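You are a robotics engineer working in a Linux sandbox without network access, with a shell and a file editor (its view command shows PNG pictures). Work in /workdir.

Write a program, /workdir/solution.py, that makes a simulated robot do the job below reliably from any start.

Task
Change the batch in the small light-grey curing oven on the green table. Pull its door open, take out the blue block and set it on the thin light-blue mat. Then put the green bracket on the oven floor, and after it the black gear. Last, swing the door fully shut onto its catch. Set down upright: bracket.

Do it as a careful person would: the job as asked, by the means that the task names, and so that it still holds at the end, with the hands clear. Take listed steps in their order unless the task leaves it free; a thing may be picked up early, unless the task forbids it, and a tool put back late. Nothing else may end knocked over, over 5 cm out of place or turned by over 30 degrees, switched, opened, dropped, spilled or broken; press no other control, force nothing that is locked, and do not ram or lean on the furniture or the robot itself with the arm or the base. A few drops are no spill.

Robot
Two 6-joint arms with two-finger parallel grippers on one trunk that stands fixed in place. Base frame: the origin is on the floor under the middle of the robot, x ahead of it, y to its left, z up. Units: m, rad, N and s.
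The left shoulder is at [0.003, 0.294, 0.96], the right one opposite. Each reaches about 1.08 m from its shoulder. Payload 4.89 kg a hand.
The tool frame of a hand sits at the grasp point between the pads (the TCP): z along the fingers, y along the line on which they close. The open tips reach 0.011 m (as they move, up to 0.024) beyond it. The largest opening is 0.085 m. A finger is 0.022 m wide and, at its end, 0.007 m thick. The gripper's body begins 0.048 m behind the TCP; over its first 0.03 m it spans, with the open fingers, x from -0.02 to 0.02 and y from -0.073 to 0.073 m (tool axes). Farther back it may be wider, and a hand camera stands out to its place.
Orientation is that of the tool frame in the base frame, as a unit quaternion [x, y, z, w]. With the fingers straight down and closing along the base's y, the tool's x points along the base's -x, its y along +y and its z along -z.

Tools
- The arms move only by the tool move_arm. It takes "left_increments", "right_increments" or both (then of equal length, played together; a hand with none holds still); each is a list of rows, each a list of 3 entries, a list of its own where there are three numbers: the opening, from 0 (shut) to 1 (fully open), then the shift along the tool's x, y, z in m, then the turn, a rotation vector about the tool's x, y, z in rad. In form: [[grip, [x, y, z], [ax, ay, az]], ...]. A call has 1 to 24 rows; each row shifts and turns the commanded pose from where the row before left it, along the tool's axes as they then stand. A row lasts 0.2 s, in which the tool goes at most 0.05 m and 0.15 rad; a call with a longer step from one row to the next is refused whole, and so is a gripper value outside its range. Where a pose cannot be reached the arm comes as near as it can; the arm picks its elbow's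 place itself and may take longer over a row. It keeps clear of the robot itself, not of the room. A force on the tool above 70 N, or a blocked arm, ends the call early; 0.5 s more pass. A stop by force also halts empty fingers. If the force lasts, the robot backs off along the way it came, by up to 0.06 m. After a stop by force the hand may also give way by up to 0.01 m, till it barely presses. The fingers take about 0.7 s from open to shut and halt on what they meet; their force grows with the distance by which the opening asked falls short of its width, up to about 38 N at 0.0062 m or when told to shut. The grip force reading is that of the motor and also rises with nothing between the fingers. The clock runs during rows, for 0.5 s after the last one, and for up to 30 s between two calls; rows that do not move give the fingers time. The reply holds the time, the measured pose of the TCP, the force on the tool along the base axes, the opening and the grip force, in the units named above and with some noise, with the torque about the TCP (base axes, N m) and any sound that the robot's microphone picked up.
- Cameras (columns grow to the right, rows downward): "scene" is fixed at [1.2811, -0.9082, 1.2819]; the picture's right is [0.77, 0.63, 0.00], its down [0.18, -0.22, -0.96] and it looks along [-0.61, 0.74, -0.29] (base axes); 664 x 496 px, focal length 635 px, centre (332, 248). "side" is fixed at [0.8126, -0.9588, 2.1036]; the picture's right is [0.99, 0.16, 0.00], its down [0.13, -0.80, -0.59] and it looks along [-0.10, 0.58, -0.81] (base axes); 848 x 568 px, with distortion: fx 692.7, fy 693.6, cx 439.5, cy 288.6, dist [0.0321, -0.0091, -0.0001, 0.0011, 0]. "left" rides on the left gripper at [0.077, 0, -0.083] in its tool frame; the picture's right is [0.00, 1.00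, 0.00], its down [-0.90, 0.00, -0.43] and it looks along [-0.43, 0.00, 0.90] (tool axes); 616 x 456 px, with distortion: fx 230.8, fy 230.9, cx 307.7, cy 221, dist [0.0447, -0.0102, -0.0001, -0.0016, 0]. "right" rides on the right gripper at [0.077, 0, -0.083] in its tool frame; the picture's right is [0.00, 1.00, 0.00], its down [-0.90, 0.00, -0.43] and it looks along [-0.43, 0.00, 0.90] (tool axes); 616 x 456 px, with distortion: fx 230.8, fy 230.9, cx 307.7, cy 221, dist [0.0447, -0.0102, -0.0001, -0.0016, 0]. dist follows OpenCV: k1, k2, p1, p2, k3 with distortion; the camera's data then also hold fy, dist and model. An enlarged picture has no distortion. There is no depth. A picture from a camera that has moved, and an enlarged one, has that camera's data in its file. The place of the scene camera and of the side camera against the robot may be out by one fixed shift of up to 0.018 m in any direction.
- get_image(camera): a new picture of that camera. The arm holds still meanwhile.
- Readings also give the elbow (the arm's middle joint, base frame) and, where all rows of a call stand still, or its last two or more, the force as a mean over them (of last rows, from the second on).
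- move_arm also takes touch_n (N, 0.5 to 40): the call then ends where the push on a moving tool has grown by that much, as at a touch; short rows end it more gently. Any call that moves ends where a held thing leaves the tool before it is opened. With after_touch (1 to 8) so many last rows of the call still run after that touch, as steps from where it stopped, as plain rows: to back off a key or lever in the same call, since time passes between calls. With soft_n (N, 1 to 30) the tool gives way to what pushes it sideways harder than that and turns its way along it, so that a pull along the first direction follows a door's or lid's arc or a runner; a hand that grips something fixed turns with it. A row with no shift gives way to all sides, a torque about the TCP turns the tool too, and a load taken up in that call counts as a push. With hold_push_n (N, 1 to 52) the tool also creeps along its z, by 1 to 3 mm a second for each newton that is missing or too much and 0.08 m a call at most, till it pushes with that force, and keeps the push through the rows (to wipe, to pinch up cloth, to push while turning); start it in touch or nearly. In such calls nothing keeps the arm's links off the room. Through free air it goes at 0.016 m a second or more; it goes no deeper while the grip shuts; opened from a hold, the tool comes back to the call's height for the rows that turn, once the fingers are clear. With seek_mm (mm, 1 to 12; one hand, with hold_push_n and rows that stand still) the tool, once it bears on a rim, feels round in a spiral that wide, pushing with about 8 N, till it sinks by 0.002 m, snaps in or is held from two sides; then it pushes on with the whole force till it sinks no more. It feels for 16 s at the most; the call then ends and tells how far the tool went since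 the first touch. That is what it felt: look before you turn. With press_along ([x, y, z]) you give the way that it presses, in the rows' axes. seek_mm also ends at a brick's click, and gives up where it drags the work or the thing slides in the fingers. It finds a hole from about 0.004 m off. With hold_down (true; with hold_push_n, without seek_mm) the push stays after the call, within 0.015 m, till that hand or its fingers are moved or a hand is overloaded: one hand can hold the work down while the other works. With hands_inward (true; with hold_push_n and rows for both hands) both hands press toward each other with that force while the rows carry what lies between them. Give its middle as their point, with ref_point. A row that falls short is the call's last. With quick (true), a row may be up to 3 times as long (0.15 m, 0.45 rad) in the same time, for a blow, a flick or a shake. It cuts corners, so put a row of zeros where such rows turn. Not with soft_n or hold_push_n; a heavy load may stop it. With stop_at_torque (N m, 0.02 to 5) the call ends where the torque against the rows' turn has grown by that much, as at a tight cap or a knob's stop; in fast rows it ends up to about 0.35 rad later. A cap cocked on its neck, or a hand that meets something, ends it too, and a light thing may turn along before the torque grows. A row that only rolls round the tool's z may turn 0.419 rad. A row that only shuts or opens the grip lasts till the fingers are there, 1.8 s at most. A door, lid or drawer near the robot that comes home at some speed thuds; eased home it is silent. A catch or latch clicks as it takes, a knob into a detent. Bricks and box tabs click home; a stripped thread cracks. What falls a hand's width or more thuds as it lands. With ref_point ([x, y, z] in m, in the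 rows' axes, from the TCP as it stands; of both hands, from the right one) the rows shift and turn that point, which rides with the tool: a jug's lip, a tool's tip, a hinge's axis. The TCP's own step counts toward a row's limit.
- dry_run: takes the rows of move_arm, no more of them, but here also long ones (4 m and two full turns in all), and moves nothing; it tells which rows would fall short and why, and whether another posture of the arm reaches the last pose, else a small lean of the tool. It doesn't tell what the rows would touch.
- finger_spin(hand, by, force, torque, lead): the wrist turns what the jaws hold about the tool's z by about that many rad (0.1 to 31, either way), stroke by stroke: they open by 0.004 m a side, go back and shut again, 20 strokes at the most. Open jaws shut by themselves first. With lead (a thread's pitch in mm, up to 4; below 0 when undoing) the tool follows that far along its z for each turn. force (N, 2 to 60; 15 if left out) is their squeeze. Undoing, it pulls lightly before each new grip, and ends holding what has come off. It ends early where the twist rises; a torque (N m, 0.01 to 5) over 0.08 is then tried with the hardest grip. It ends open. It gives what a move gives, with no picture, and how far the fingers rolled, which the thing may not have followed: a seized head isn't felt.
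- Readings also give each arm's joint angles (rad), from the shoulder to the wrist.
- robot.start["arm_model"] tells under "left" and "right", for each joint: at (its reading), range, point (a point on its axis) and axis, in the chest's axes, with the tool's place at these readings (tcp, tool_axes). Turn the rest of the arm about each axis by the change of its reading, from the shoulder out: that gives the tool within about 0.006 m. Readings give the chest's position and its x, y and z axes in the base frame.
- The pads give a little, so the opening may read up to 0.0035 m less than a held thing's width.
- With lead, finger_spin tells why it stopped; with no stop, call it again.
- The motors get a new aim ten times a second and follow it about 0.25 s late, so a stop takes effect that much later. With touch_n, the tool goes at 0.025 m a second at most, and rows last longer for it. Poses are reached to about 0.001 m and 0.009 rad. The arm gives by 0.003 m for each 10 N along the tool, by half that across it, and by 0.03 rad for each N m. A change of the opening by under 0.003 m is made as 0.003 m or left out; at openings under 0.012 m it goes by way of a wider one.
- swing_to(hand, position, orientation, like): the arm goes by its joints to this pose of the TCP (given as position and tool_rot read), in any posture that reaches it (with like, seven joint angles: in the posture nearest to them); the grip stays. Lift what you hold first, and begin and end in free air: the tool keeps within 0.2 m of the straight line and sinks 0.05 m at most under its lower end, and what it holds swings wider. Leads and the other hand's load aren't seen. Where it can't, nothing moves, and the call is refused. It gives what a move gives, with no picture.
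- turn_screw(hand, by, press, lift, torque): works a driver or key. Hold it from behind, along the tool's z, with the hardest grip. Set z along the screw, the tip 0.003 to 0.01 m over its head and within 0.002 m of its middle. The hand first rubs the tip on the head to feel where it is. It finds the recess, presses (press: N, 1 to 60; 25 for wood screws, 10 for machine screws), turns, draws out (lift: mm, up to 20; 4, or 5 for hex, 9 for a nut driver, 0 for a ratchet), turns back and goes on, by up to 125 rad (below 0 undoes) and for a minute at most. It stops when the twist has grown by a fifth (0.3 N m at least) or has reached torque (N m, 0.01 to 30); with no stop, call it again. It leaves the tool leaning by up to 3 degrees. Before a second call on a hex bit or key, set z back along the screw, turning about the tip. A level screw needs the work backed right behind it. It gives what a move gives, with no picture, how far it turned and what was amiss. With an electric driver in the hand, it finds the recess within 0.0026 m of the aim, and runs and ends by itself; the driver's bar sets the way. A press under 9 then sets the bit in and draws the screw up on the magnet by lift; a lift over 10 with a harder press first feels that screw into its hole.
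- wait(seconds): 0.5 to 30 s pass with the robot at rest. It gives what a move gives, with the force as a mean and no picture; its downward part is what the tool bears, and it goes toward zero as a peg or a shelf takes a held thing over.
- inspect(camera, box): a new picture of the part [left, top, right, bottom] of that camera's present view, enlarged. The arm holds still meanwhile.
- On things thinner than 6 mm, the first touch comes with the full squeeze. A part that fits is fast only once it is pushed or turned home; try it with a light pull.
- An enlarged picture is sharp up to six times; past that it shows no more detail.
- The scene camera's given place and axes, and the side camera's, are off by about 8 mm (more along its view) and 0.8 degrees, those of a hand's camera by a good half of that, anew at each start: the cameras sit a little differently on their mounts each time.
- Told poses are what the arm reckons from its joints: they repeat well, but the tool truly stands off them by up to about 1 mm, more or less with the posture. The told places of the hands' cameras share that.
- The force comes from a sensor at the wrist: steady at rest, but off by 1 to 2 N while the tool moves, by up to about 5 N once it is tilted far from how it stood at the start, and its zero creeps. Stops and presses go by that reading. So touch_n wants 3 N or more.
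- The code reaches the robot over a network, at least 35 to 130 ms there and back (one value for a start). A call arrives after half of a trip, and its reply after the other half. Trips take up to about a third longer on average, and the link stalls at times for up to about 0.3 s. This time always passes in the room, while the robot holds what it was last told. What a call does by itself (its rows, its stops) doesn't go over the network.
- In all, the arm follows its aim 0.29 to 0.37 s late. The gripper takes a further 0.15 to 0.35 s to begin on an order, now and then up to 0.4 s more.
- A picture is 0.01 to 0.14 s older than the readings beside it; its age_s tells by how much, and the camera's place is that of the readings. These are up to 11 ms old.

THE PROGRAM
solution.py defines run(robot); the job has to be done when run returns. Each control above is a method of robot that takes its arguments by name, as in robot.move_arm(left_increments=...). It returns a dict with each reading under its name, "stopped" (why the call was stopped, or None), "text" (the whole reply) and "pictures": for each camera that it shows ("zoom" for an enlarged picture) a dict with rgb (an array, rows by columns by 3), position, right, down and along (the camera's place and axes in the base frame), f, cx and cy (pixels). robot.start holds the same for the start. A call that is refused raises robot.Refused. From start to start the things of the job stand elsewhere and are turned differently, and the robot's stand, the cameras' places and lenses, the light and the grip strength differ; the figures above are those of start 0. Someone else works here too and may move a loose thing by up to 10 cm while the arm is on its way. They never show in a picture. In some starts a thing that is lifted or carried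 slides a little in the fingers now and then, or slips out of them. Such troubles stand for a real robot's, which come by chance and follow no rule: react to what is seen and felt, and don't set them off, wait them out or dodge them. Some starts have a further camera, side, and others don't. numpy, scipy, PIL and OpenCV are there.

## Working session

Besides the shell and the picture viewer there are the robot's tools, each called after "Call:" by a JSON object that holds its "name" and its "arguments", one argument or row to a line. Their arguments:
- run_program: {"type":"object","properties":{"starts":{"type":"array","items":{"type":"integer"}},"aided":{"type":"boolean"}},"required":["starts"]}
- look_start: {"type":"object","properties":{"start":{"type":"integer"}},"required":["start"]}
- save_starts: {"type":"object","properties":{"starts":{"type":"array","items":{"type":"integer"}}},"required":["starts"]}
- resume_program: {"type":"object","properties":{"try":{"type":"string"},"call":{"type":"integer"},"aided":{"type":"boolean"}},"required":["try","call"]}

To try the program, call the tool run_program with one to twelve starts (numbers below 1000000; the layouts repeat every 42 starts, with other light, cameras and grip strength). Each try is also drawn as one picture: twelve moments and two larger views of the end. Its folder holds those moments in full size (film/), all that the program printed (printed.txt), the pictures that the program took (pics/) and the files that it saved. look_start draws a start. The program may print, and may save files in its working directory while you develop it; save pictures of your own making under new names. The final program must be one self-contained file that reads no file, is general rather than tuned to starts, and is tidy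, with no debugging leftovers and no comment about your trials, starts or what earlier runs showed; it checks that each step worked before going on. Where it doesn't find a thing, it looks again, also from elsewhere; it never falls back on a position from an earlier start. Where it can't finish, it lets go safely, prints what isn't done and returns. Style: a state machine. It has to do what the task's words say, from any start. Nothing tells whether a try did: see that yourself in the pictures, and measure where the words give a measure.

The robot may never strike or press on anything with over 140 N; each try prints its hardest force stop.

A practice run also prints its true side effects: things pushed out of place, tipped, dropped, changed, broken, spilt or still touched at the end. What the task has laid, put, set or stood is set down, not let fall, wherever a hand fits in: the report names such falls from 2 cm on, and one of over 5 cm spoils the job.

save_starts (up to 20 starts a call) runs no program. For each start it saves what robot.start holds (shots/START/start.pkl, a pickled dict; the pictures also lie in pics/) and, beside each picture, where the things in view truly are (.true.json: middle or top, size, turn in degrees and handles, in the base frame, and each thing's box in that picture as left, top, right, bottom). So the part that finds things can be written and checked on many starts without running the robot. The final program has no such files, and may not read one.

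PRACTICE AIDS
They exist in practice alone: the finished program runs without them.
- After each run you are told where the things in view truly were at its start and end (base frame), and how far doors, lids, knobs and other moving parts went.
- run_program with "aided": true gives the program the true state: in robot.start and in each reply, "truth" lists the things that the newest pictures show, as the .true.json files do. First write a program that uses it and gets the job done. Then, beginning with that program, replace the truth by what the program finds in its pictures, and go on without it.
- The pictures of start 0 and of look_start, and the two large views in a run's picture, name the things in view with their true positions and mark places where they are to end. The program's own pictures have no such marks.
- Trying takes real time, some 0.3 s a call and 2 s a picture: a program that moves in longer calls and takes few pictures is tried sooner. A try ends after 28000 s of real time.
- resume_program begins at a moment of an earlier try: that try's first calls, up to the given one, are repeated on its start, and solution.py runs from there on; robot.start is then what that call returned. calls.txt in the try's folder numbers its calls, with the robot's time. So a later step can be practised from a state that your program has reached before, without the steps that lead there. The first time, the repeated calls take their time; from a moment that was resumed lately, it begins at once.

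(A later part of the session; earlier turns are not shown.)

```bash
cd /workdir; ls; wc -l src/*.py dev/*.py; cat src/a_base.py src/b_arm.py
```

```text
__pycache__
dev
pics
runs
shots
solution.py
src
start0
   163 src/a_base.py
   139 src/b_arm.py
   232 src/c_world.py
    84 src/d_motion.py
   181 src/e_oven.py
    97 src/f_things.py
   173 src/g_sight.py
   330 src/h_plans.py
  1399 dev/_all.py
    58 dev/_e.py
    12 dev/blocks.py
    42 dev/dbg.py
     9 dev/ed.py
    55 dev/exp1.py
    21 dev/exp2.py
    26 dev/exp3.py
    62 dev/exp4.py
    14 dev/exp5.py
    61 dev/exp6.py
    32 dev/exph.py
    12 dev/fake.py
    28 dev/feas.py
    30 dev/layouts.py
    75 dev/lib.py
    98 dev/measure.py
    16 dev/mont.py
    18 dev/summ.py
    21 dev/summ2.py
    20 dev/t1.py
    12 dev/t10.py
    19 dev/t11.py
    12 dev/t12.py
    29 dev/t13.py
     7 dev/t14.py
    58 dev/t15.py
     7 dev/t16.py
    11 dev/t17.py
    10 dev/t18.py
     4 dev/t19.py
     8 dev/t2.py
    15 dev/t3.py
     8 dev/t4.py
    28 dev/t5.py
    11 dev/t6.py
    30 dev/t7.py
    16 dev/t8.py
    16 dev/t9.py
  3809 total
import collections
import itertools
import math

import cv2
import numpy as np
from scipy import ndimage, optimize
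from scipy.spatial.transform import Rotation

rad = math.radians
UP = np.array([0.0, 0.0, 1.0])


class Trouble(Exception):
    """A step could not be carried out."""


# ---------------------------------------------------------------------------
# Poses and cameras
# ---------------------------------------------------------------------------

def pose(rot=None, pos=None):
    T = np.eye(4)
    if rot is not None:
        T[:3, :3] = rot
    if pos is not None:
        T[:3, 3] = pos
    return T


def rot_z(angle):
    c, s = math.cos(angle), math.sin(angle)
    return np.array([[c, -s, 0.0], [s, c, 0.0], [0.0, 0.0, 1.0]])


def flat_pose(x, y, z, yaw):
    return pose(rot_z(yaw), (x, y, z))


def yaw_of(T):
    return math.atan2(T[1, 0], T[0, 0])


def apply(T, points):
    return np.asarray(points, float) @ T[:3, :3].T + T[:3, 3]


def shifted(T, step):
    """The pose, or each of the poses, moved by a step given in the base frame."""
    T = np.array(T)
    T[..., :3, 3] += step
    return T


def backed(T, distance):
    """The tool pose drawn back along its fingers."""
    return shifted(T, -distance * T[:3, 2])


def nudged(T, twist):
    """The pose moved by a shift and a rotation vector in its own axes."""
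    return T @ pose(Rotation.from_rotvec(twist[3:]).as_matrix(), twist[:3])


def wrap(angle):
    return (angle + np.pi) % (2 * np.pi) - np.pi


def tool_axes(heading, pitch, roll=0.0):
    """Tool axes for fingers that point along `heading`, `pitch` below level.

    With roll 0 the jaws close level and the camera is on top; with roll pi it is underneath.
    """
    ch, sh, cp, sp = math.cos(heading), math.sin(heading), math.cos(pitch), math.sin(pitch)
    level = np.array([[sp * ch, sh, cp * ch], [sp * sh, -ch, cp * sh], [cp, 0.0, -sp]])
    return level @ rot_z(roll)


def pose_gap(A, B):
    turn = Rotation.from_matrix(A[:3, :3].T @ B[:3, :3]).magnitude()
    return float(np.linalg.norm(A[:3, 3] - B[:3, 3])), float(turn)


def between(A, B, step=0.01, turn=0.05):
    """Poses on the straight way from A (left out) to B."""
    far, angle = pose_gap(A, B)
    n = max(1, math.ceil(far / step), math.ceil(angle / turn))
    vec = Rotation.from_matrix(A[:3, :3].T @ B[:3, :3]).as_rotvec()
    t = np.arange(1, n + 1)[:, None] / n
    out = np.tile(np.eye(4), (n, 1, 1))
    out[:, :3, :3] = A[:3, :3] @ Rotation.from_rotvec(t * vec).as_matrix()
    out[:, :3, 3] = A[:3, 3] + t * (B[:3, 3] - A[:3, 3])
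    return out


def through(corners, step=0.025, turn=0.12):
    """Poses on the straight ways from each corner to the next, the first corner included."""
    return np.vstack([corners[0][None]] + [between(a, b, step, turn) for a, b in zip(corners, corners[1:])])


class View:
    """A picture with the place and lens of its camera."""

    def __init__(self, picture, camera):
        self.camera = camera
        self.rgb = np.ascontiguousarray(picture["rgb"], np.uint8)
        axes = np.column_stack([picture["right"], picture["down"], picture["along"]])
        self.told = pose(Rotation.from_matrix(axes).as_matrix(), picture["position"])
        self.T = self.told
        self.f = np.array([picture["f"], picture.get("fy", picture["f"])], float)
        self.c = np.array([picture["cx"], picture["cy"]], float) - 0.5
        self.dist = np.array(picture.get("dist", np.zeros(5)), float)
        self.size = np.array(self.rgb.shape[1::-1])
        self.in_front, self.door = [], 0.0

    def _distorted(self, x, y):
        k1, k2, p1, p2, k3 = self.dist
        r2 = np.minimum(x * x + y * y, 3.5)
        gain = 1 + r2 * (k1 + r2 * (k2 + r2 * k3))
        return (x * gain + 2 * p1 * x * y + p2 * (r2 + 2 * x * x),
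                y * gain + p1 * (r2 + 2 * y * y) + 2 * p2 * x * y)

    def project(self, points, T=None):
        """Pixels of points in the base frame; those behind the camera land far outside."""
        T = self.T if T is None else T
        p = (np.asarray(points) - T[:3, 3]) @ T[:3, :3]
        depth = np.maximum(p[..., 2], 1e-3)
        x, y = np.clip(p[..., 0] / depth, -9, 9), np.clip(p[..., 1] / depth, -9, 9)
        if self.dist.any():
            x, y = self._distorted(x, y)
        x = np.where(p[..., 2] > 0.01, x, 99.0)
        return np.stack([x, y], -1) * self.f + self.c

    def rays(self, pixels):
        seen = (np.asarray(pixels, float) - self.c) / self.f
        xy = seen.copy()
        for _ in range(8 if self.dist.any() else 0):
            xy += seen - np.stack(self._distorted(xy[..., 0], xy[..., 1]), -1)
        return np.concatenate([xy, np.ones_like(xy[..., :1])], -1) @ self.T[:3, :3].T

    def on_level(self, pixels, z):
        """The points at height z that the pixels show."""
        d = self.rays(pixels)
        reach = (z - self.T[2, 3]) / np.minimum(d[..., 2:], -1e-3)
        return self.T[:3, 3] + d * reach

    def inside(self, pixels, margin=0.0):
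        return ((pixels >= margin) & (pixels <= self.size - 1 - margin)).all(-1)

    def grey(self):
        return cv2.cvtColor(self.rgb, cv2.COLOR_RGB2GRAY).astype(np.float32)

    def unblocked(self):
        """1 where none of the balls `in_front` (the robot) covers the picture, else 0."""
        mask = np.ones(self.rgb.shape[:2], np.float32)
        for middles, radii in self.in_front:
            depths = (middles - self.T[:3, 3]) @ self.T[:3, 2]
            for pixel, radius, depth in zip(self.project(middles), radii, depths):
                if depth > 1.2 * radius and self.inside(pixel, -300):
                    cv2.circle(mask, pixel.round().astype(int).tolist(), int(1.1 * self.f[0] * radius / depth + 2), 0.0, -1)
        return mask


# ---------------------------------------------------------------------------
# Arm kinematics and shape
# ---------------------------------------------------------------------------

UPPER_ARM, FOREARM, WRIST_LINK, HAND_LENGTH = 0.425, 0.392, 0.1, 0.242
SHOULDER_SIDE, ELBOW_SIDE, WRIST_SIDE = 0.138, 0.007, 0.134
MAX_OPENING = 0.085
HAND_CAMERA = np.array([0.077, 0.0, -0.083])
JOINT_LOW = np.array([-2.90, -1.55, 0.20, -1.08, 0.25, -3.02])
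JOINT_HIGH = np.array([2.90, 1.85, 2.75, 4.68, 2.80, 3.02])


def ball_row(a, b, radius, spacing=0.8):
    """Balls (x, y, z, r) that fill a capsule."""
    a, b = np.array(a, float), np.array(b, float)
    n = max(1, math.ceil(np.linalg.norm(b - a) / (radius * spacing)))
    return np.column_stack([np.linspace(a, b, n + 1), np.full(n + 1, radius)])


def tip_reach(opening):
    """How far the fingertips stand out beyond the TCP."""
    return math.sqrt(0.0575 ** 2 - (opening / 2 - 0.0057) ** 2) - 0.033


def finger_balls(opening):
    """The two pads and their backs in the tool frame."""
    tip, half = tip_reach(opening), opening / 2
    rows = []
    for side in (-1, 1):
        for x in (-0.0075, 0.0075):
            y = side * (half + 0.004)
            rows.append(ball_row((x, y, tip - 0.0035), (x, y, tip - 0.0335), 0.0045, 1.7))
        rows.append(ball_row((0, side * (half + 0.007), tip - 0.025), (0, side * (half + 0.012), tip - 0.05), 0.012, 1.1))
    return np.vstack(rows)


def hand_balls(opening):
    """The gripper's linkage, body and camera in the tool frame."""
    tip, half = tip_reach(opening), opening / 2
    rows = [ball_row((0, 0, -0.095), (0, 0, -0.135), 0.042, 0.5),
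            [(0.08, 0, -0.09, 0.026), (0.056, 0, -0.104, 0.016)]]
    for side in (-1, 1):
        knuckle = side * (0.052 + 0.22 * half)
        rows.append(np.linspace((0, side * (half + 0.019), tip - 0.052, 0.014), (0, knuckle, -0.077, 0.015), 4))
        rows.append(np.linspace((0, side * (half + 0.004), tip - 0.05, 0.019), (0, side * 0.03, -0.08, 0.025), 3))
    return np.vstack(rows)


class Arm:
    """Kinematics of one arm. The left arm is the mirror image of the right one."""

    SHOULDER = np.vstack([ball_row((0, -0.01, 0), (0, 0.155, 0), 0.064), ball_row((0, 0, -0.1), (0, 0, 0.025), 0.064)])
    HOUSING = np.array(list(itertools.product(np.linspace(-0.049, 0.049, 9), np.linspace(0.07, 0.205, 16), [-0.06])))
    UPPER = np.vstack([ball_row((0, SHOULDER_SIDE, 0.06), (0, SHOULDER_SIDE, 0.38), 0.054),
                       ball_row((0, 0.015, UPPER_ARM), (0, 0.155, UPPER_ARM), 0.064)])
    FORE = np.vstack([ball_row((0, ELBOW_SIDE, 0.07), (0, ELBOW_SIDE, 0.36), 0.043),
                      ball_row((0, -0.03, FOREARM), (0, 0.1, FOREARM), 0.045)])
    WRIST = ball_row((-0.028, WRIST_SIDE, 0), (0.07, WRIST_SIDE, 0), 0.044, 0.6)
    FLANGE = ball_row((0, 0, -HAND_LENGTH - 0.032), (0, 0, -0.16), 0.045, 0.6)

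    def __init__(self, side, start):
        self.side = side
        self.mirror = np.array([1.0, -1.0 if side == "left" else 1.0, 1.0])
        self.base = np.add(start["chest position"], start["arm_model"][side]["point"][0])
        self.low, self.high = JOINT_LOW.copy(), JOINT_HIGH.copy()

    def _mirrored(self, R):
        return R * self.mirror[:, None] * self.mirror

    @staticmethod
    def _links(q):
        """Axes and origins of shoulder, upper arm, forearm, wrist and tool, unmirrored."""
        zero = np.zeros(len(q))
        ahead = np.stack([np.cos(q[:, 0]), np.sin(q[:, 0]), zero], -1)
        across = np.stack([-ahead[:, 1], ahead[:, 0], zero], -1)

        def leaning(angle):
            c, s = np.cos(angle)[:, None], np.sin(angle)[:, None]
            return np.stack([c * ahead - s * UP, across, s * ahead + c * UP], -1)

        upper, fore, wrist = leaning(q[:, 1]), leaning(q[:, 1] + q[:, 2]), leaning(q[:, 1] + q[:, 2] - q[:, 3])
        elbow = UPPER_ARM * upper[:, :, 2]
        wrist_at = elbow + FOREARM * fore[:, :, 2]
        z = across * np.cos(q[:, 4:5]) - wrist[:, :, 2] * np.sin(q[:, 4:5])
        x = -wrist[:, :, 0] * np.cos(q[:, 5:6]) - np.cross(z, wrist[:, :, 0]) * np.sin(q[:, 5:6])
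        tcp = wrist_at + WRIST_SIDE * across + WRIST_LINK * wrist[:, :, 0] + HAND_LENGTH * z
        origin = np.zeros_like(ahead)
        return ((leaning(zero), origin), (upper, origin), (fore, elbow), (wrist, wrist_at),
                (np.stack([x, np.cross(z, x), z], -1), tcp))

    def forward(self, q):
        R, p = self._links(np.atleast_2d(q))[-1]
        T = np.tile(np.eye(4), (len(p), 1, 1))
        T[:, :3, :3], T[:, :3, 3] = self._mirrored(R), p * self.mirror + self.base
        return T if np.ndim(q) == 2 else T[0]

    def inverse(self, T):
        """Joint angles (elbow up, wrist as at the start) for tool poses, and which of them can be had."""
        T = np.asarray(T).reshape(-1, 4, 4)
        R = self._mirrored(T[:, :3, :3])
        x, z = R[:, :, 0], R[:, :, 2]
        centre = (T[:, :3, 3] - self.base) * self.mirror - HAND_LENGTH * z
        radius = np.maximum(np.hypot(centre[:, 0], centre[:, 1]), WRIST_SIDE)
        q0 = wrap(np.arctan2(centre[:, 1], centre[:, 0]) - np.arcsin(WRIST_SIDE / radius))
        ahead = np.stack([np.cos(q0), np.sin(q0), 0 * q0], -1)
        q4 = np.arccos(np.clip(z[:, 1] * ahead[:, 0] - z[:, 0] * ahead[:, 1], -1, 1))
        lean = np.arctan2(-(z * ahead).sum(-1), -z[:, 2])
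        link = np.cos(lean)[:, None] * ahead - np.sin(lean)[:, None] * UP
        q5 = np.arctan2(-(x * np.cross(z, link)).sum(-1), -(x * link).sum(-1))
        wrist = centre - WRIST_LINK * link
        out, up = (wrist * ahead).sum(-1), wrist[:, 2]
        q2 = np.arccos(np.clip((out ** 2 + up ** 2 - UPPER_ARM ** 2 - FOREARM ** 2) / (2 * UPPER_ARM * FOREARM), -1, 1))
        q1 = np.arctan2(out, up) - np.arctan2(FOREARM * np.sin(q2), UPPER_ARM + FOREARM * np.cos(q2))
        q3 = wrap(q1 + q2 - lean - 1.8) + 1.8
        q = np.stack([q0, q1, q2, q3, q4, q5], -1)
        return q, self.allowed(q)

    def allowed(self, q):
        """Within the joints' ranges, and with the wrist well off the shoulder's axis."""
        out = (UPPER_ARM * np.sin(q[:, 1]) + FOREARM * np.sin(q[:, 1] + q[:, 2])
               + WRIST_LINK * np.cos(q[:, 1] + q[:, 2] - q[:, 3]))
        return (q >= self.low).all(-1) & (q <= self.high).all(-1) & (out > 0.1)

    def spare(self, obstacles, now):
        """Narrows the first joint's range round `now`: the shoulder's housing hangs as low as the table's top."""
        q = np.zeros((291, 6))
        q[:, 0] = np.linspace(JOINT_LOW[0], JOINT_HIGH[0], len(q))
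        outline = (self.HOUSING @ self._links(q)[0][0].transpose(0, 2, 1)) * self.mirror + self.base
        blocked = q[np.min([obstacle.distance(outline).min(1) for obstacle in obstacles], 0) < 0.003, 0]
        self.low[0] = min(now, blocked[blocked < now].max(initial=JOINT_LOW[0]))
        self.high[0] = max(now, blocked[blocked >= now].min(initial=JOINT_HIGH[0]))

    def balls(self, q, tool):
        """For each link, the middles (posture, ball, 3) and the radii of its balls; `tool` rides with the hand."""
        parts = (self.SHOULDER, self.UPPER, self.FORE, self.WRIST, np.vstack([self.FLANGE, tool]) * [*self.mirror, 1])
        return [((part[:, :3] @ R.transpose(0, 2, 1) + p[:, None]) * self.mirror + self.base, part[:, 3])
                for (R, p), part in zip(self._links(np.atleast_2d(q)), parts)]
```

```bash
cd /workdir; cat src/c_world.py src/d_motion.py
```

```text
# ---------------------------------------------------------------------------
# The things of the job. The oven's frame has its origin on the floor under the hinge,
# x along the shut door toward the handle and y into the oven.
# ---------------------------------------------------------------------------

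TABLE_Z, MAT_Z, FLOOR_Z = 0.900, 0.903, 0.940
OVEN_LO, OVEN_HI = np.array([-0.004, 0.021, TABLE_Z]), np.array([0.398, 0.382, 1.199])
CAVITY_LO, CAVITY_HI = np.array([0.017, 0.021, FLOOR_Z]), np.array([0.297, 0.358, 1.170])
DOOR_LO, DOOR_HI = np.array([-0.003, 0.003, 0.930]), np.array([0.298, 0.019, 1.168])
HANDLE = np.array([0.256, -0.032, 1.049])
HANDLE_RADIUS, HANDLE_HALF = 0.006, 0.063
DIAL = ((0.33, -0.002, 1.01), (0.37, 0.021, 1.05))
MAT_HALF, TABLE_EDGE = np.array([0.125, 0.2]), -0.317
BENCH = ((-0.14, -0.36, 0.0), (2.4, 0.6, TABLE_Z + 0.002))
BACK_WALL = ((-0.1, 0.41, 0.0), (2.4, 0.9, 2.2))
ROBOT_BODY = [((-0.13, -0.56, 0.74), (0.17, 0.56, 0.80)), ((-0.085, -0.03, 0.8), (-0.02, 0.03, 1.75)),
              ((-0.12, -0.09, 1.62), (0.08, 0.09, 1.85))]


def oven_walls():
    (x0, y0, z0), (x1, y1, z1) = OVEN_LO, OVEN_HI
    (a0, _, c0), (a1, b1, c1) = CAVITY_LO, CAVITY_HI
    return [((x0, y0, z0), (x1, y1, c0)), ((x0, y0, c1), (x1, y1, z1)), ((x0, y0, z0), (a0, y1, z1)),
            ((a1, y0, z0), (x1, y1, z1)), ((x0, b1, z0), (x1, y1, z1))]


def door_pose(oven, angle):
    return oven @ pose(rot_z(-angle))


def door_boxes(with_handle=True):
    boxes = [(DOOR_LO, DOOR_HI)]
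    if with_handle:
        boxes.append((HANDLE - (HANDLE_RADIUS, HANDLE_RADIUS, HANDLE_HALF), HANDLE + (HANDLE_RADIUS, 0.032, HANDLE_HALF)))
    return boxes


def hidden(eye, points, boxes):
    """Which points lie behind one of the boxes, seen from the eye."""
    ray = points - eye
    ray = np.where(np.abs(ray) < 1e-9, 1e-9, ray)
    covered = np.zeros(ray.shape[:-1], bool)
    for lo, hi in boxes:
        a, b = (lo - eye) / ray, (hi - eye) / ray
        enter, leave = np.minimum(a, b).max(-1), np.maximum(a, b).min(-1)
        covered |= (enter < leave) & (enter < 1) & (leave > 0)
    return covered


def shielded(eye, points, door):
    """Whether the oven or its door hides points from the eye; all in the oven's frame."""
    turn = rot_z(-door)
    return hidden(eye, points, np.array(oven_walls())) | hidden(eye @ turn, points @ turn, [(DOOR_LO, DOOR_HI)])


# ---------------------------------------------------------------------------
# Obstacles and the free space between them
# ---------------------------------------------------------------------------

GOOD_GAP, LEAST_GAP = 0.02, 0.006


class Boxes:
    """Boxes, given by two corners, that stand square to one frame; round ones are upright cylinders.

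    Fingertips and loads may come much nearer to touchable ones than the rest of the arm may;
    the rest may come nearer by `leeway`.
    """

    def __init__(self, T, corners, touchable=False, is_round=False, leeway=0.0):
        corners = np.array(corners, np.float32).reshape(-1, 2, 3)
        self.rot, self.pos = T[:3, :3].astype(np.float32), T[:3, 3].astype(np.float32)
        self.middle, self.half = corners.mean(1), (corners[:, 1] - corners[:, 0]) / 2
        self.touchable, self.is_round, self.leeway = touchable, is_round, leeway

    def distance(self, points):
        x, y, z = np.moveaxis((points.astype(np.float32) - self.pos) @ self.rot, -1, 0).copy()
        if self.is_round:
            x, y = np.hypot(x, y), np.zeros_like(y)
        nearest = np.full(x.shape, 9.0, np.float32)
        for middle, half in zip(self.middle, self.half):
            a, b, c = (np.maximum(np.abs(p - m) - h, 0) for p, m, h in zip((x, y, z), middle, half))
            np.minimum(nearest, a * a + b * b + c * c, out=nearest)
        return np.sqrt(nearest)


class Balls:
    """An obstacle made of balls."""

    touchable = False

    def __init__(self, middles, radii):
        self.middles, self.radii = middles.astype(np.float32), radii.astype(np.float32)

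    def distance(self, points):
        p = points.astype(np.float32)
        square = (p * p).sum(-1)[..., None] - 2 * p @ self.middles.T + (self.middles ** 2).sum(-1)
        return (np.sqrt(np.maximum(square, 0)) - self.radii).min(-1)


class Clutter:
    """Whatever else stands on the table, from a map of heights over the cells of the oven's frame."""

    touchable = False
    CELL = 0.01
    X, Y = np.arange(-0.10, 1.0, CELL), np.arange(-0.40, 0.40, CELL)
    Z = TABLE_Z + np.arange(0.5, 32) * CELL

    def __init__(self, oven, heights):
        self.to_oven = np.linalg.inv(oven)
        self.heights = heights  # DBG
        solid = self.Z - TABLE_Z < heights[..., None]
        self.field = np.where(solid, -0.5, ndimage.distance_transform_edt(~solid)).astype(np.float32) * self.CELL

    @classmethod
    def cells(cls):
        return np.stack(np.meshgrid(cls.X, cls.Y, indexing="ij"), -1)

    def distance(self, points):
        index = (apply(self.to_oven, points) - (self.X[0], self.Y[0], self.Z[0])) / self.CELL
        within = np.clip(index, 0, np.array(self.field.shape) - 1)
        near = ndimage.map_coordinates(self.field, np.moveaxis(within, -1, 0), order=1)
        beyond = np.linalg.norm(index - within, axis=-1) * self.CELL
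        return np.where(beyond > 0.02, np.hypot(np.maximum(near, 0), beyond), near)


def gap_between(a, b):
    """For each posture, the least gap between two sets of balls."""
    (A, ra), (B, rb) = a, b
    square = (A * A).sum(-1)[:, :, None] - 2 * A @ B.transpose(0, 2, 1) + (B * B).sum(-1)[:, None]
    return (np.sqrt(np.maximum(square, 0)) - ra[:, None] - rb).min((1, 2))


def gap_to(obstacles, middles, radii, delicate):
    """The least gap of each set of balls; the last `delicate` balls may come near touchable things."""
    least = np.full(len(middles), 9.0)
    for obstacle in obstacles:
        gap = obstacle.distance(middles) - radii
        if obstacle.touchable:
            gap[:, -delicate:] *= 5
            gap[:, :-delicate] += obstacle.leeway
        least = np.minimum(least, gap.min(1))
    return least


class Space:
    """Tells how clear of its surroundings an arm is, and finds ways through them."""

    def __init__(self, arm, obstacles, opening):
        self.arm, self.obstacles = arm, obstacles
        self.tool = np.vstack([hand_balls(opening), finger_balls(opening)])
        self.tips = len(finger_balls(opening))

    def gaps(self, q):
        """The least gap for each posture."""
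        shoulder, upper, fore, wrist, tool = self.arm.balls(q, self.tool)
        middles, radii = (np.concatenate([part[k] for part in (upper, fore, wrist, tool)], 1 - k) for k in (0, 1))
        hand = (tool[0][:, -len(self.tool)::3], tool[1][-len(self.tool)::3])
        trunk = (np.concatenate([shoulder[0], upper[0][:, ::2]], 1), np.concatenate([shoulder[1], upper[1][::2]]))
        ends = (np.concatenate([wrist[0], tool[0][:, :-self.tips:2], fore[0][:, -4:]], 1),
                np.concatenate([wrist[1], tool[1][:-self.tips:2], fore[1][-4:]]))
        own = np.minimum(gap_between(ends, trunk), gap_between(hand, fore)) - 0.005
        return np.minimum(gap_to(self.obstacles, middles, radii, self.tips), own)

    def rate(self, poses):
        """The least gap for each tool pose; -1 for those out of reach."""
        q, ok = self.arm.inverse(poses)
        gaps = np.full(len(q), -1.0)
        if ok.any():
            gaps[ok] = self.gaps(q[ok])
        return gaps

    def rate_way(self, poses):
        """The least gap along a row of poses; -1 where the arm can't follow it."""
        q, ok = self.arm.inverse(np.array(poses))
        if not ok.all() or np.abs(np.diff(q, axis=0)).max(initial=0) > 0.8:
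            return -1.0
        return float(self.gaps(q).min())

    def route(self, start, goal, margin=0.03, rounds=1500):
        """Corners of a free way through joint space, or None."""
        weight = np.array([0.7, 0.7, 0.5, 0.3, 0.3, 0.1])
        ends = np.array([start, goal])
        end_gap = self.gaps(ends) - 0.003
        rng = np.random.default_rng(0)

        def length(a, b):
            return np.linalg.norm((a - b) * weight, axis=-1)

        def free_part(a, b):
            q = np.linspace(a, b, 2 + int(length(a, b) / 0.015))[1:]
            away = length(q[:, None], ends)
            need = np.minimum(margin, (end_gap + 0.12 * away).min(1))
            good = (self.arm.allowed(q) | (away[:, 0] < 0.05)) & (self.gaps(q) >= need)
            return q[:np.argmin(np.append(good, False))], good.all()

        def branch(tree, k):
            nodes, parents = tree
            return [] if k < 0 else branch(tree, parents[k]) + [nodes[k]]

        def grow(tree, aim, limit):
            nodes, parents = tree
            k = int(np.argmin(length(np.array(nodes), aim)))
            part = min(1.0, limit / max(length(nodes[k], aim), 1e-9))
            q, whole = free_part(nodes[k], nodes[k] + part * (aim - nodes[k]))
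            if len(q) == 0:
                return None, False
            nodes.append(q[-1] if whole else q[len(q) // 2])
            parents.append(k)
            return nodes[-1], whole and part == 1.0

        if free_part(start, goal)[1]:
            return ends
        trees = [([start], [-1]), ([goal], [-1])]
        low, high = np.maximum(ends.min(0) - 1.0, self.arm.low), np.minimum(ends.max(0) + 1.0, self.arm.high)
        for k in range(rounds):
            new, _ = grow(trees[k % 2], rng.uniform(low, high), 0.25)
            if new is not None and grow(trees[1 - k % 2], new, 9.0)[1]:
                way = branch(trees[0], len(trees[0][0]) - 1) + branch(trees[1], len(trees[1][0]) - 1)[-2::-1]
                break
        else:
            return None
        for _ in range(80):
            if len(way) < 3:
                break
            i, j = np.sort(rng.choice(len(way) - 1, 2, replace=False))
            a, b = (way[k] + rng.random() * (way[k + 1] - way[k]) for k in (i, j))
            if free_part(a, b)[1]:
                way = way[:i + 1] + [a, b] + way[j + 1:]
        return np.array(way)


# ---------------------------------------------------------------------------
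# Moving a hand
# ---------------------------------------------------------------------------

class Hand:
    """One arm with its gripper; turns poses into the rows of move_arm."""

    def __init__(self, robot, side):
        self.robot, self.side = robot, side
        self.arm = Arm(side, robot.start)
        self.reading = robot.start
        self.aim = self.measured()
        self.opening = MAX_OPENING
        self.heard_click = False

    def read(self, name):
        return np.array(self.reading[f"{self.side}_{name}"], float)

    def measured(self):
        return pose(Rotation.from_quat(self.read("tool_rot")).as_matrix(), self.read("position"))

    def joints(self):
        return np.delete(self.read("joint angles"), 2)

    def width(self):
        return float(self.read("grip_width"))

    def force(self):
        return self.read("ft_force")

    def balls(self, padding):
        tool = np.vstack([hand_balls(self.width()), finger_balls(self.width())])
        parts = self.arm.balls(self.joints(), tool)
        return np.vstack([middles[0] for middles, _ in parts]), np.concatenate([radii for _, radii in parts]) + padding

    def feel(self, poses, **options):
        """Goes through the poses, one a row. Returns why it was stopped, or None."""
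        grip = float(np.clip(self.opening / MAX_OPENING, 0, 1))
        for first in range(0, len(poses), 24):
            rows, before = [], self.aim
            for T in poses[first:first + 24]:
                step = np.linalg.inv(before) @ T
                rows.append([grip, step[:3, 3].tolist(), Rotation.from_matrix(step[:3, :3]).as_rotvec().tolist()])
                before = T
            self.reading = self.robot.move_arm(**{f"{self.side}_increments": rows}, **options)
            self.aim = before
            self.heard_click |= "click" in self.reading["text"]
            debug_move(self, len(rows), options)  # DBG
            why = self.reading["stopped"] or next((name for name in self.reading if "out of reach" in name), None)
            if why or "hold_push_n" in options:
                self.aim = self.measured()
            if why:
                return why
        return None

    def follow(self, poses, **options):
        why = self.feel(poses, **options)
        if why:
            raise Trouble(why)

    def line(self, *corners, step=0.03, **options):
        self.follow(through([self.aim, *corners], step)[1:], **options)

    def travel(self, way):
        """Follows the corners of a way through joint space."""
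        fine = np.vstack([np.linspace(a, b, 2 + int(np.abs(b - a).max() / 0.01))[1:] for a, b in zip(way, way[1:])])
        path = self.arm.forward(fine)
        turns = Rotation.from_matrix(path[:-1, :3, :3].transpose(0, 2, 1) @ path[1:, :3, :3]).magnitude()
        shifts = np.linalg.norm(np.diff(path[:, :3, 3], axis=0), axis=1)
        cost = np.max([turns / 0.135, shifts / 0.045, np.abs(np.diff(fine, axis=0)).max(1, initial=0) / 0.2], 0)
        progress = np.append(0, np.cumsum(cost))
        marks = np.linspace(0, progress[-1], math.ceil(progress[-1]) + 1)[1:]
        q = np.column_stack([np.interp(marks, progress, column) for column in fine.T])
        self.follow(through([self.aim, *self.arm.forward(np.vstack([q[:-1], way[-1:]]))], 0.049, 0.145)[1:])

    def grip(self, opening):
        if opening != self.opening:
            self.opening = opening
            self.follow([self.aim])

    def rest(self):
        self.reading = self.robot.wait(seconds=0.5)
```

```bash
cd /workdir; cat src/e_oven.py src/f_things.py
```

```text
# ---------------------------------------------------------------------------
# Finding the oven, and with it how each camera sits on its mount
# ---------------------------------------------------------------------------

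def ramp(value, low, high):
    return np.clip((value - low) / (high - low), 0, 1)


def sample(image, view, points, outside=0.0):
    """The values that an image of this view shows at points of the base frame."""
    pixels = view.project(points).astype(np.float32).reshape(-1, points.shape[-2], 2)
    values = cv2.remap(image, pixels, None, cv2.INTER_LINEAR, borderMode=cv2.BORDER_CONSTANT, borderValue=outside)
    return values.reshape(points.shape[:-1] + image.shape[2:])


def oven_patches():
    """Spots on and round the shut oven: place, outward direction, kind of colour and weight."""
    front, right, left = (0, -1, 0), (1, 0, 0), (-1, 0, 0)
    spots = []

    def add(xs, ys, zs, normal, kind, weight=1.0):
        spots.extend((np.array([x, y, z]), np.array(normal), kind, weight) for x in xs for y in ys for z in zs)

    add((0.32, 0.38), (0.02,), (0.97, 1.08, 1.155), front, "dark", 2.0)
    add((0.03, 0.15, 0.27), (0.0,), (0.97, 1.08, 1.155), front, "light")
    add((0.03, 0.15, 0.32, 0.38), (0.02,), (0.92, 1.186), front, "light")
    add((0.4,), (0.05, 0.2, 0.35), (0.97, 1.08, 1.155), right, "dark")
    add((0.4,), (0.05, 0.2, 0.35), (0.92, 1.186), right, "light")
    add((0.0,), (0.05, 0.2, 0.35), (0.97, 1.186), left, "light")
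    add((0.02, 0.2, 0.37), (0.045, 0.2, 0.35), (1.198,), UP, "light")
    add((0.44, 0.55, 0.7, 0.85), (-0.28, -0.15, -0.02), (TABLE_Z,), UP, "green", 0.7)
    add((0.44,), (0.1, 0.3), (TABLE_Z,), right, "green", 0.7)
    return spots


def oven_guesses(views, count=4):
    """The likeliest poses of the oven, from its black panel, light shell and the green table beside it."""
    cell, pad = 0.012, 80
    xs, ys = np.arange(0.15, 1.1, cell), np.arange(-0.8, 1.0, cell)
    wide = np.stack(np.meshgrid(xs[0] + cell * np.arange(-pad, len(xs) + pad),
                                ys[0] + cell * np.arange(-pad, len(ys) + pad), indexing="ij"), -1)
    patches = oven_patches()
    seen = []
    for view in views:
        rgb = cv2.GaussianBlur(view.rgb, (0, 0), 1.5).astype(np.float32) + 4
        red, green, blue = np.log(rgb).transpose(2, 0, 1)
        value, tint = rgb.max(-1), 1 - rgb.min(-1) / rgb.max(-1)
        greenish = ramp(green - (red + blue) / 2, 0.01, 0.05) * ramp(red - green, 0.12, 0.04) * ramp(blue - green, 0.0, -0.04)
        kinds = {"dark": ramp(value, 70, 45), "green": greenish * ramp(value, 40, 60),
                 "light": ramp(value, 70, 110) * ramp(tint, 0.3, 0.2) * (1 - greenish)}
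        clear = view.unblocked()
        maps = {(kind, z): sample(((kinds[kind] - 0.5) * clear).astype(np.float32), view, np.insert(wide, 2, z, -1))
                for kind, z in {(kind, place[2]) for place, _, kind, _ in patches}}
        seen.append((view.T[:3, 3], maps))
    yaws = np.radians(np.arange(-170, -9, 5))
    score = np.zeros((len(yaws), len(xs), len(ys)), np.float32)
    for k, yaw in enumerate(yaws):
        for place, normal, kind, weight in patches:
            offset, normal = rot_z(yaw) @ place, rot_z(yaw) @ normal
            i, j = pad + np.round(offset[:2] / cell).astype(int)
            for eye, maps in seen:
                facing = (eye - offset) @ normal - xs[:, None] * normal[0] - ys * normal[1] > 0.04
                score[k] += weight * facing * maps[kind, place[2]][i:i + len(xs), j:j + len(ys)]
    peaks = np.argwhere(score == ndimage.maximum_filter(score, 9))
    peaks = peaks[np.argsort(-score[tuple(peaks.T)])[:count]]
    return [flat_pose(xs[i], ys[j], 0, yaws[k]) for k, i, j in peaks]


def oven_edges(eye, shut):
    """The oven's clear edges as seen from `eye`: both ends, and the side that is the lighter."""
    left, jamb, right, front, back = -0.004, 0.2977, 0.3968, 0.022, 0.381
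    foot, head, top = 0.9404, 1.1726, 1.1975
    edges = [((jamb + 0.008, front, foot), (right, front, foot), -UP),
             ((jamb + 0.008, 0.021, head), (right, 0.021, head), UP),
             ((0.312, 0.02, 1.1186), (0.3824, 0.02, 1.1186), UP), ((0.312, 0.02, 1.141), (0.3824, 0.02, 1.141), -UP),
             ((0.312, 0.02, 1.1186), (0.312, 0.02, 1.141), (1, 0, 0)), ((0.3824, 0.02, 1.1186), (0.3824, 0.02, 1.141), (-1, 0, 0))]
    if eye[0] > right + 0.02:
        edges += [((right, front, foot), (right, back, foot), -UP), ((right, front, head), (right, back, head), UP)]
    elif eye[0] < right - 0.01:
        edges += [((right, front, foot), (right, front, head), (1, 0, 0))]
    if eye[2] > top + 0.03:
        edges += [((left, 0.021, top), (right, 0.021, top), UP)]
        edges += [((left, front, top), (left, back, top), (1, 0, 0))] * int(eye[0] > left)
        edges += [((right, front, top), (right, back, top), (-1, 0, 0))] * int(eye[0] < right)
    if shut:
        depth = 0.0046 if eye[0] < 0.2956 else 0.0179
        edges += [((0.2956, depth, 0.945), (0.2956, depth, 1.168), (-1, 0, 0))]
        edges += [((0.02, 0.0179, 1.1681), (0.2956, 0.0179, 1.1681), (0, -1, 0))] * int(eye[2] > 1.19)
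    else:
        edges += [((jamb, front, foot), (jamb, front + 0.1, foot), (-1, 0, 0))]
    return np.array(edges, float)


def edge_profiles(view, T, edges, blockers, reach):
    """Points along edges that stand in frame T, their normals in the picture, and the contrast across them."""
    parts = np.linspace(0.1, 0.9, 10)[:, None, None]
    points = (edges[:, 0] + parts * (edges[:, 1] - edges[:, 0])).reshape(-1, 3)
    along, lighter = (np.tile(v, (len(parts), 1)) for v in (edges[:, 1] - edges[:, 0], edges[:, 2]))
    at, ahead, beside = (view.project(apply(T, points + 1e-3 * v)) for v in (0, along, lighter))
    tangent = (ahead - at) / (np.linalg.norm(ahead - at, axis=1, keepdims=True) + 1e-12)
    normal = tangent[:, ::-1] * (1, -1)
    normal *= np.sign((normal * (beside - at)).sum(1, keepdims=True))
    offsets = np.arange(-reach, reach + 0.01, 0.5)
    grid = at[:, None, None] + offsets[:, None, None] * normal[:, None, None] + np.array([[-2], [0], [2]]) * tangent[:, None, None]
    profile = ndimage.map_coordinates(view.grey(), [grid[..., 1], grid[..., 0]], order=1, mode="nearest").mean(-1)
    slope = 2 * ndimage.gaussian_filter1d(profile, 1.5, axis=1, order=1)
    eye = apply(np.linalg.inv(T), view.T[:3, 3])
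    shown = view.inside(at, 4) & ~hidden(eye, points, blockers) & (sample(view.unblocked(), view, apply(T, points)) > 0.5)
    return points[shown], at[shown], normal[shown], offsets, slope[shown]


def match_oven(view, oven, shut, slack):
    """Where the picture shows the oven's edges, if the oven stands within `slack` of its pose."""
    eye = apply(np.linalg.inv(oven), view.T[:3, 3])
    scale = view.f[0] / np.linalg.norm(eye - (0.3, 0.05, 1.05))
    wide, narrow = max(2, round(slack * scale)), max(2.0, 0.3 * slack * scale)
    body = [(OVEN_LO + 0.005, OVEN_HI - 0.005), (DOOR_LO + 0.004, DOOR_HI - 0.004)] if shut else [
        (np.add(lo, 0.004), np.subtract(hi, 0.004)) for lo, hi in oven_walls()]
    points, at, normal, offsets, slope = edge_profiles(view, oven, oven_edges(eye, shut), body, math.ceil(1.5 * wide + narrow))
    if len(points) < 15:
        return None
    rows = np.arange(len(points))
    shifts = np.stack(np.meshgrid(*[np.arange(-wide, wide + 1)] * 2), -1).reshape(-1, 2)
    across = shifts @ normal.T
    soft = ndimage.gaussian_filter1d(np.clip(slope, 0, 20), narrow, axis=1)
    gain = soft[rows, np.round(2 * (across - offsets[0])).astype(int)].sum(1)
    centre = across[np.argmax(gain * (1 - 0.1 * (shifts ** 2).sum(1) / wide ** 2))]
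    near = np.exp(-0.5 * ((offsets - centre[:, None]) / narrow) ** 2) * (np.abs(offsets - centre[:, None]) < 1.6 * narrow)
    k = np.clip((slope * near).argmax(1), 1, len(offsets) - 2)
    a, b, c = slope[rows, k - 1], slope[rows, k], slope[rows, k + 1]
    found = offsets[k] + 0.5 * np.clip(0.5 * (a - c) / np.minimum(a - 2 * b + c, -1e-6), -1, 1)
    return view, points, at + found[:, None] * normal, normal, ramp(b, 4, 20)


def fit_oven(views, oven, mounts, slacks, shut=True):
    """Refines the oven's pose and the cameras' mounts together. Also tells how many edge points fit."""
    cameras = sorted({view.camera for view in views})
    hand, fixed = [0.004, 0.004, 0.007] + [0.006] * 3, [0.008, 0.008, 0.014] + [0.009] * 3
    sigma = np.concatenate([[0.1] * 3] + [hand if name in ("left", "right") else fixed for name in cameras])
    prior = np.append([*oven[:2, 3], yaw_of(oven)], np.zeros(6 * len(cameras)))
    x = np.concatenate([prior[:3]] + [mounts.get(name, np.zeros(6)) for name in cameras])

    def unpack(x):
        return flat_pose(x[0], x[1], 0, x[2]), dict(zip(cameras, x[3:].reshape(-1, 6)))

    def misses(x, matches):
        oven, mounts = unpack(x)
        return np.concatenate([((view.project(apply(oven, points), nudged(view.told, mounts[view.camera])) - target) * normal).sum(1)
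                               for view, points, target, normal, _ in matches])

    for slack in slacks:
        oven, mounts = unpack(x)
        for view in views:
            view.T = nudged(view.told, mounts[view.camera])
        matches = [m for m in (match_oven(view, oven, shut, slack) for view in views) if m]
        if not matches:
            return oven, mounts, 0.0
        weight = np.concatenate([m[4] for m in matches])
        width = max(0.6, 150 * slack)

        def residuals(x):
            miss = misses(x, matches)
            return np.append(np.sign(miss) * np.sqrt(np.log1p((miss / width) ** 2)) * weight, (x - prior) / sigma)

        x = optimize.least_squares(residuals, x, x_scale=sigma, max_nfev=10).x
    oven, mounts = unpack(x)
    for view in views:
        view.T = nudged(view.told, mounts[view.camera])
    return oven, mounts, float((weight * (np.abs(misses(x, matches)) < 0.7)).sum())


def best_oven(views, guesses):
    """The best fit from these guesses and from poses round the best of them."""
    fits = [fit_oven(views, guess, {}, (0.07, 0.04, 0.02, 0.02, 0.008, 0.003)) for guess in guesses]
    oven = max(fits, key=lambda fit: fit[2])[0]
    for x, y in ((0, 0), (0.05, 0), (-0.05, 0), (0, 0.05), (0, -0.05)):
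        fits.append(fit_oven(views, oven @ flat_pose(x, y, 0, 0), {}, (0.025, 0.015, 0.008, 0.004, 0.003)))
    oven, mounts, _ = max(fits, key=lambda fit: fit[2])
    return fit_oven(views, oven, mounts, (0.003, 0.002))


# ---------------------------------------------------------------------------
# The loose things. Each has its origin under its middle and x along its length.
# ---------------------------------------------------------------------------

Grasp = collections.namedtuple("Grasp", "hold opening width cost")


def tip_pose(point, heading, pitch, roll=0.0, opening=0.0):
    """The tool pose at which the lowest edge of the fingertips lies at `point`."""
    level = tool_axes(heading, pitch)
    return pose(level @ rot_z(roll), point + level @ (0.011, 0, -tip_reach(opening)))


def grasps(edges, headings, openings, width, cost=0.0):
    """Grasps from each heading, with the fingertips' lowest edge at each place (point, set-back, cost)."""
    return [Grasp(tip_pose(point - rot_z(rad(heading)) @ (back, 0, 0), rad(heading), rad(pitch), roll, width),
                  opening, width, cost + extra + 0.3 * (max(openings) - opening))
            for point, back, extra in edges for heading in headings for opening in openings
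            for pitch in (24, 28, 33, 39, 45, 52, 60, 70, 80) for roll in (0, np.pi)]


class Thing:
    """A thing made of boxes or, if round, of upright cylinders."""

    def __init__(self, name, boxes, yaws, grasp_list, is_round=False):
        self.name, self.boxes, self.grasps, self.is_round = name, np.array(boxes), grasp_list, is_round
        self.yaws = np.radians(yaws)
        self.T = None
        ring = np.array([(math.cos(a), math.sin(a)) for a in np.arange(16) * np.pi / 8])
        self.parts = [np.array([(*(hi[0] * xy), z) for xy in ring for z in (lo[2], hi[2])] if is_round
                               else list(itertools.product(*zip(lo, hi)))) for lo, hi in self.boxes]
        self.corners = np.vstack(self.parts)
        self.skin = self.corners if is_round else np.unique(np.vstack(
            [np.linspace(a, b, 5) for part in self.parts for a in part for b in part if (a != b).sum() == 1]), axis=0)

    def obstacle(self, T=None, touchable=False):
        return Boxes(self.T if T is None else T, self.boxes, touchable, self.is_round, 0.016)


def make_things():
    along = [((0, 0, 0.004), back, 0.06 * back) for back in (-0.004, 0.01, 0.024)]
    block = Thing("block", [((-0.045, -0.025, 0), (0.045, 0.025, 0.025))], range(0, 180, 45),
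                  grasps(along, (0, 180), (0.078,), 0.05) + grasps(along, (-8, 8, 172, 188), (0.078,), 0.05, 0.0025))
    faces = [((-0.047, 0, 0.019), -0.005, 0.0), ((-0.047, 0, 0.034), 0.002, 0.002)]
    bracket = Thing("bracket", [((-0.05, -0.025, 0), (0.05, 0.025, 0.006)), ((-0.05, -0.025, 0), (-0.044, 0.025, 0.06))],
                    range(0, 360, 45), grasps(faces, (90, 270), (0.036, 0.026), 0.006)
                    + grasps([((-0.047, 0, 0.016), -0.002, 0.0)], (0, 180), (0.078,), 0.05, 0.005))
    gear = Thing("gear", [((-0.03, -0.03, 0), (0.03, 0.03, 0.02)), ((-0.0125, -0.0125, 0), (0.0125, 0.0125, 0.04))], [0],
                 grasps([((0, 0, 0.024), -0.001, 0.0)], range(0, 360, 15), (0.052, 0.042), 0.025), is_round=True)
    return block, bracket, gear


class Room:
    """What the robot knows of its surroundings."""

    def __init__(self, oven):
        self.oven, self.door = oven, 0.0
        self.block, self.bracket, self.gear = self.things = make_things()
        cells = Clutter.cells()
        self.clutter = Clutter(oven, np.where(cells[..., 1] > 0, 0.25, 0.1) * (cells[..., 0] > 0.3))
        self.mat = self.tone = None

    def local(self, T):
        return np.linalg.inv(self.oven) @ T

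    def in_oven(self, T):
        x, y, z = self.local(T)[:3, 3]
        return bool(CAVITY_LO[0] < x < CAVITY_HI[0] and 0 < y < CAVITY_HI[1] and FLOOR_Z - 0.005 < z < CAVITY_HI[2])

    def mat_margin(self, points):
        """How far inside the mat's outline points lie."""
        return (MAT_HALF - np.abs(apply(np.linalg.inv(self.mat), points)[..., :2])).min(-1)

    def level(self, point):
        return MAT_Z if self.mat is not None and self.mat_margin(point) > -0.02 else TABLE_Z

    def door_gap(self, thing, T):
        """How far a thing at this pose stays from the swinging door; a low one passes under it."""
        x, y, z = apply(self.local(T), thing.skin).T
        swept = (z > DOOR_LO[2]) & (y < DOOR_HI[1]) & (x > -0.1)
        return float(np.hypot(x, y)[swept].min(initial=9.0) - DOOR_HI[0])

    def table_top(self):
        """What the shoulders' housings have to keep off."""
        if self.mat is None:
            return [Boxes(self.oven, [((-0.14, -0.40, 0), (2.4, 0.6, 1))])]
        return [Boxes(self.oven, [((-0.05, TABLE_EDGE, 0), (2.4, 0.6, 1))]), Boxes(self.mat, [((*-MAT_HALF, -1), (*MAT_HALF, 1))])]

    def fixtures(self):
        return [Boxes(self.oven, oven_walls()[1:] + [DIAL, BACK_WALL]), Boxes(self.oven, [oven_walls()[0], BENCH], True),
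                Boxes(np.eye(4), ROBOT_BODY), self.clutter]

    def obstacles(self, without=None):
        return (self.fixtures() + [Boxes(door_pose(self.oven, self.door), door_boxes())]
                + [thing.obstacle() for thing in self.things if thing.T is not None and thing is not without])
```

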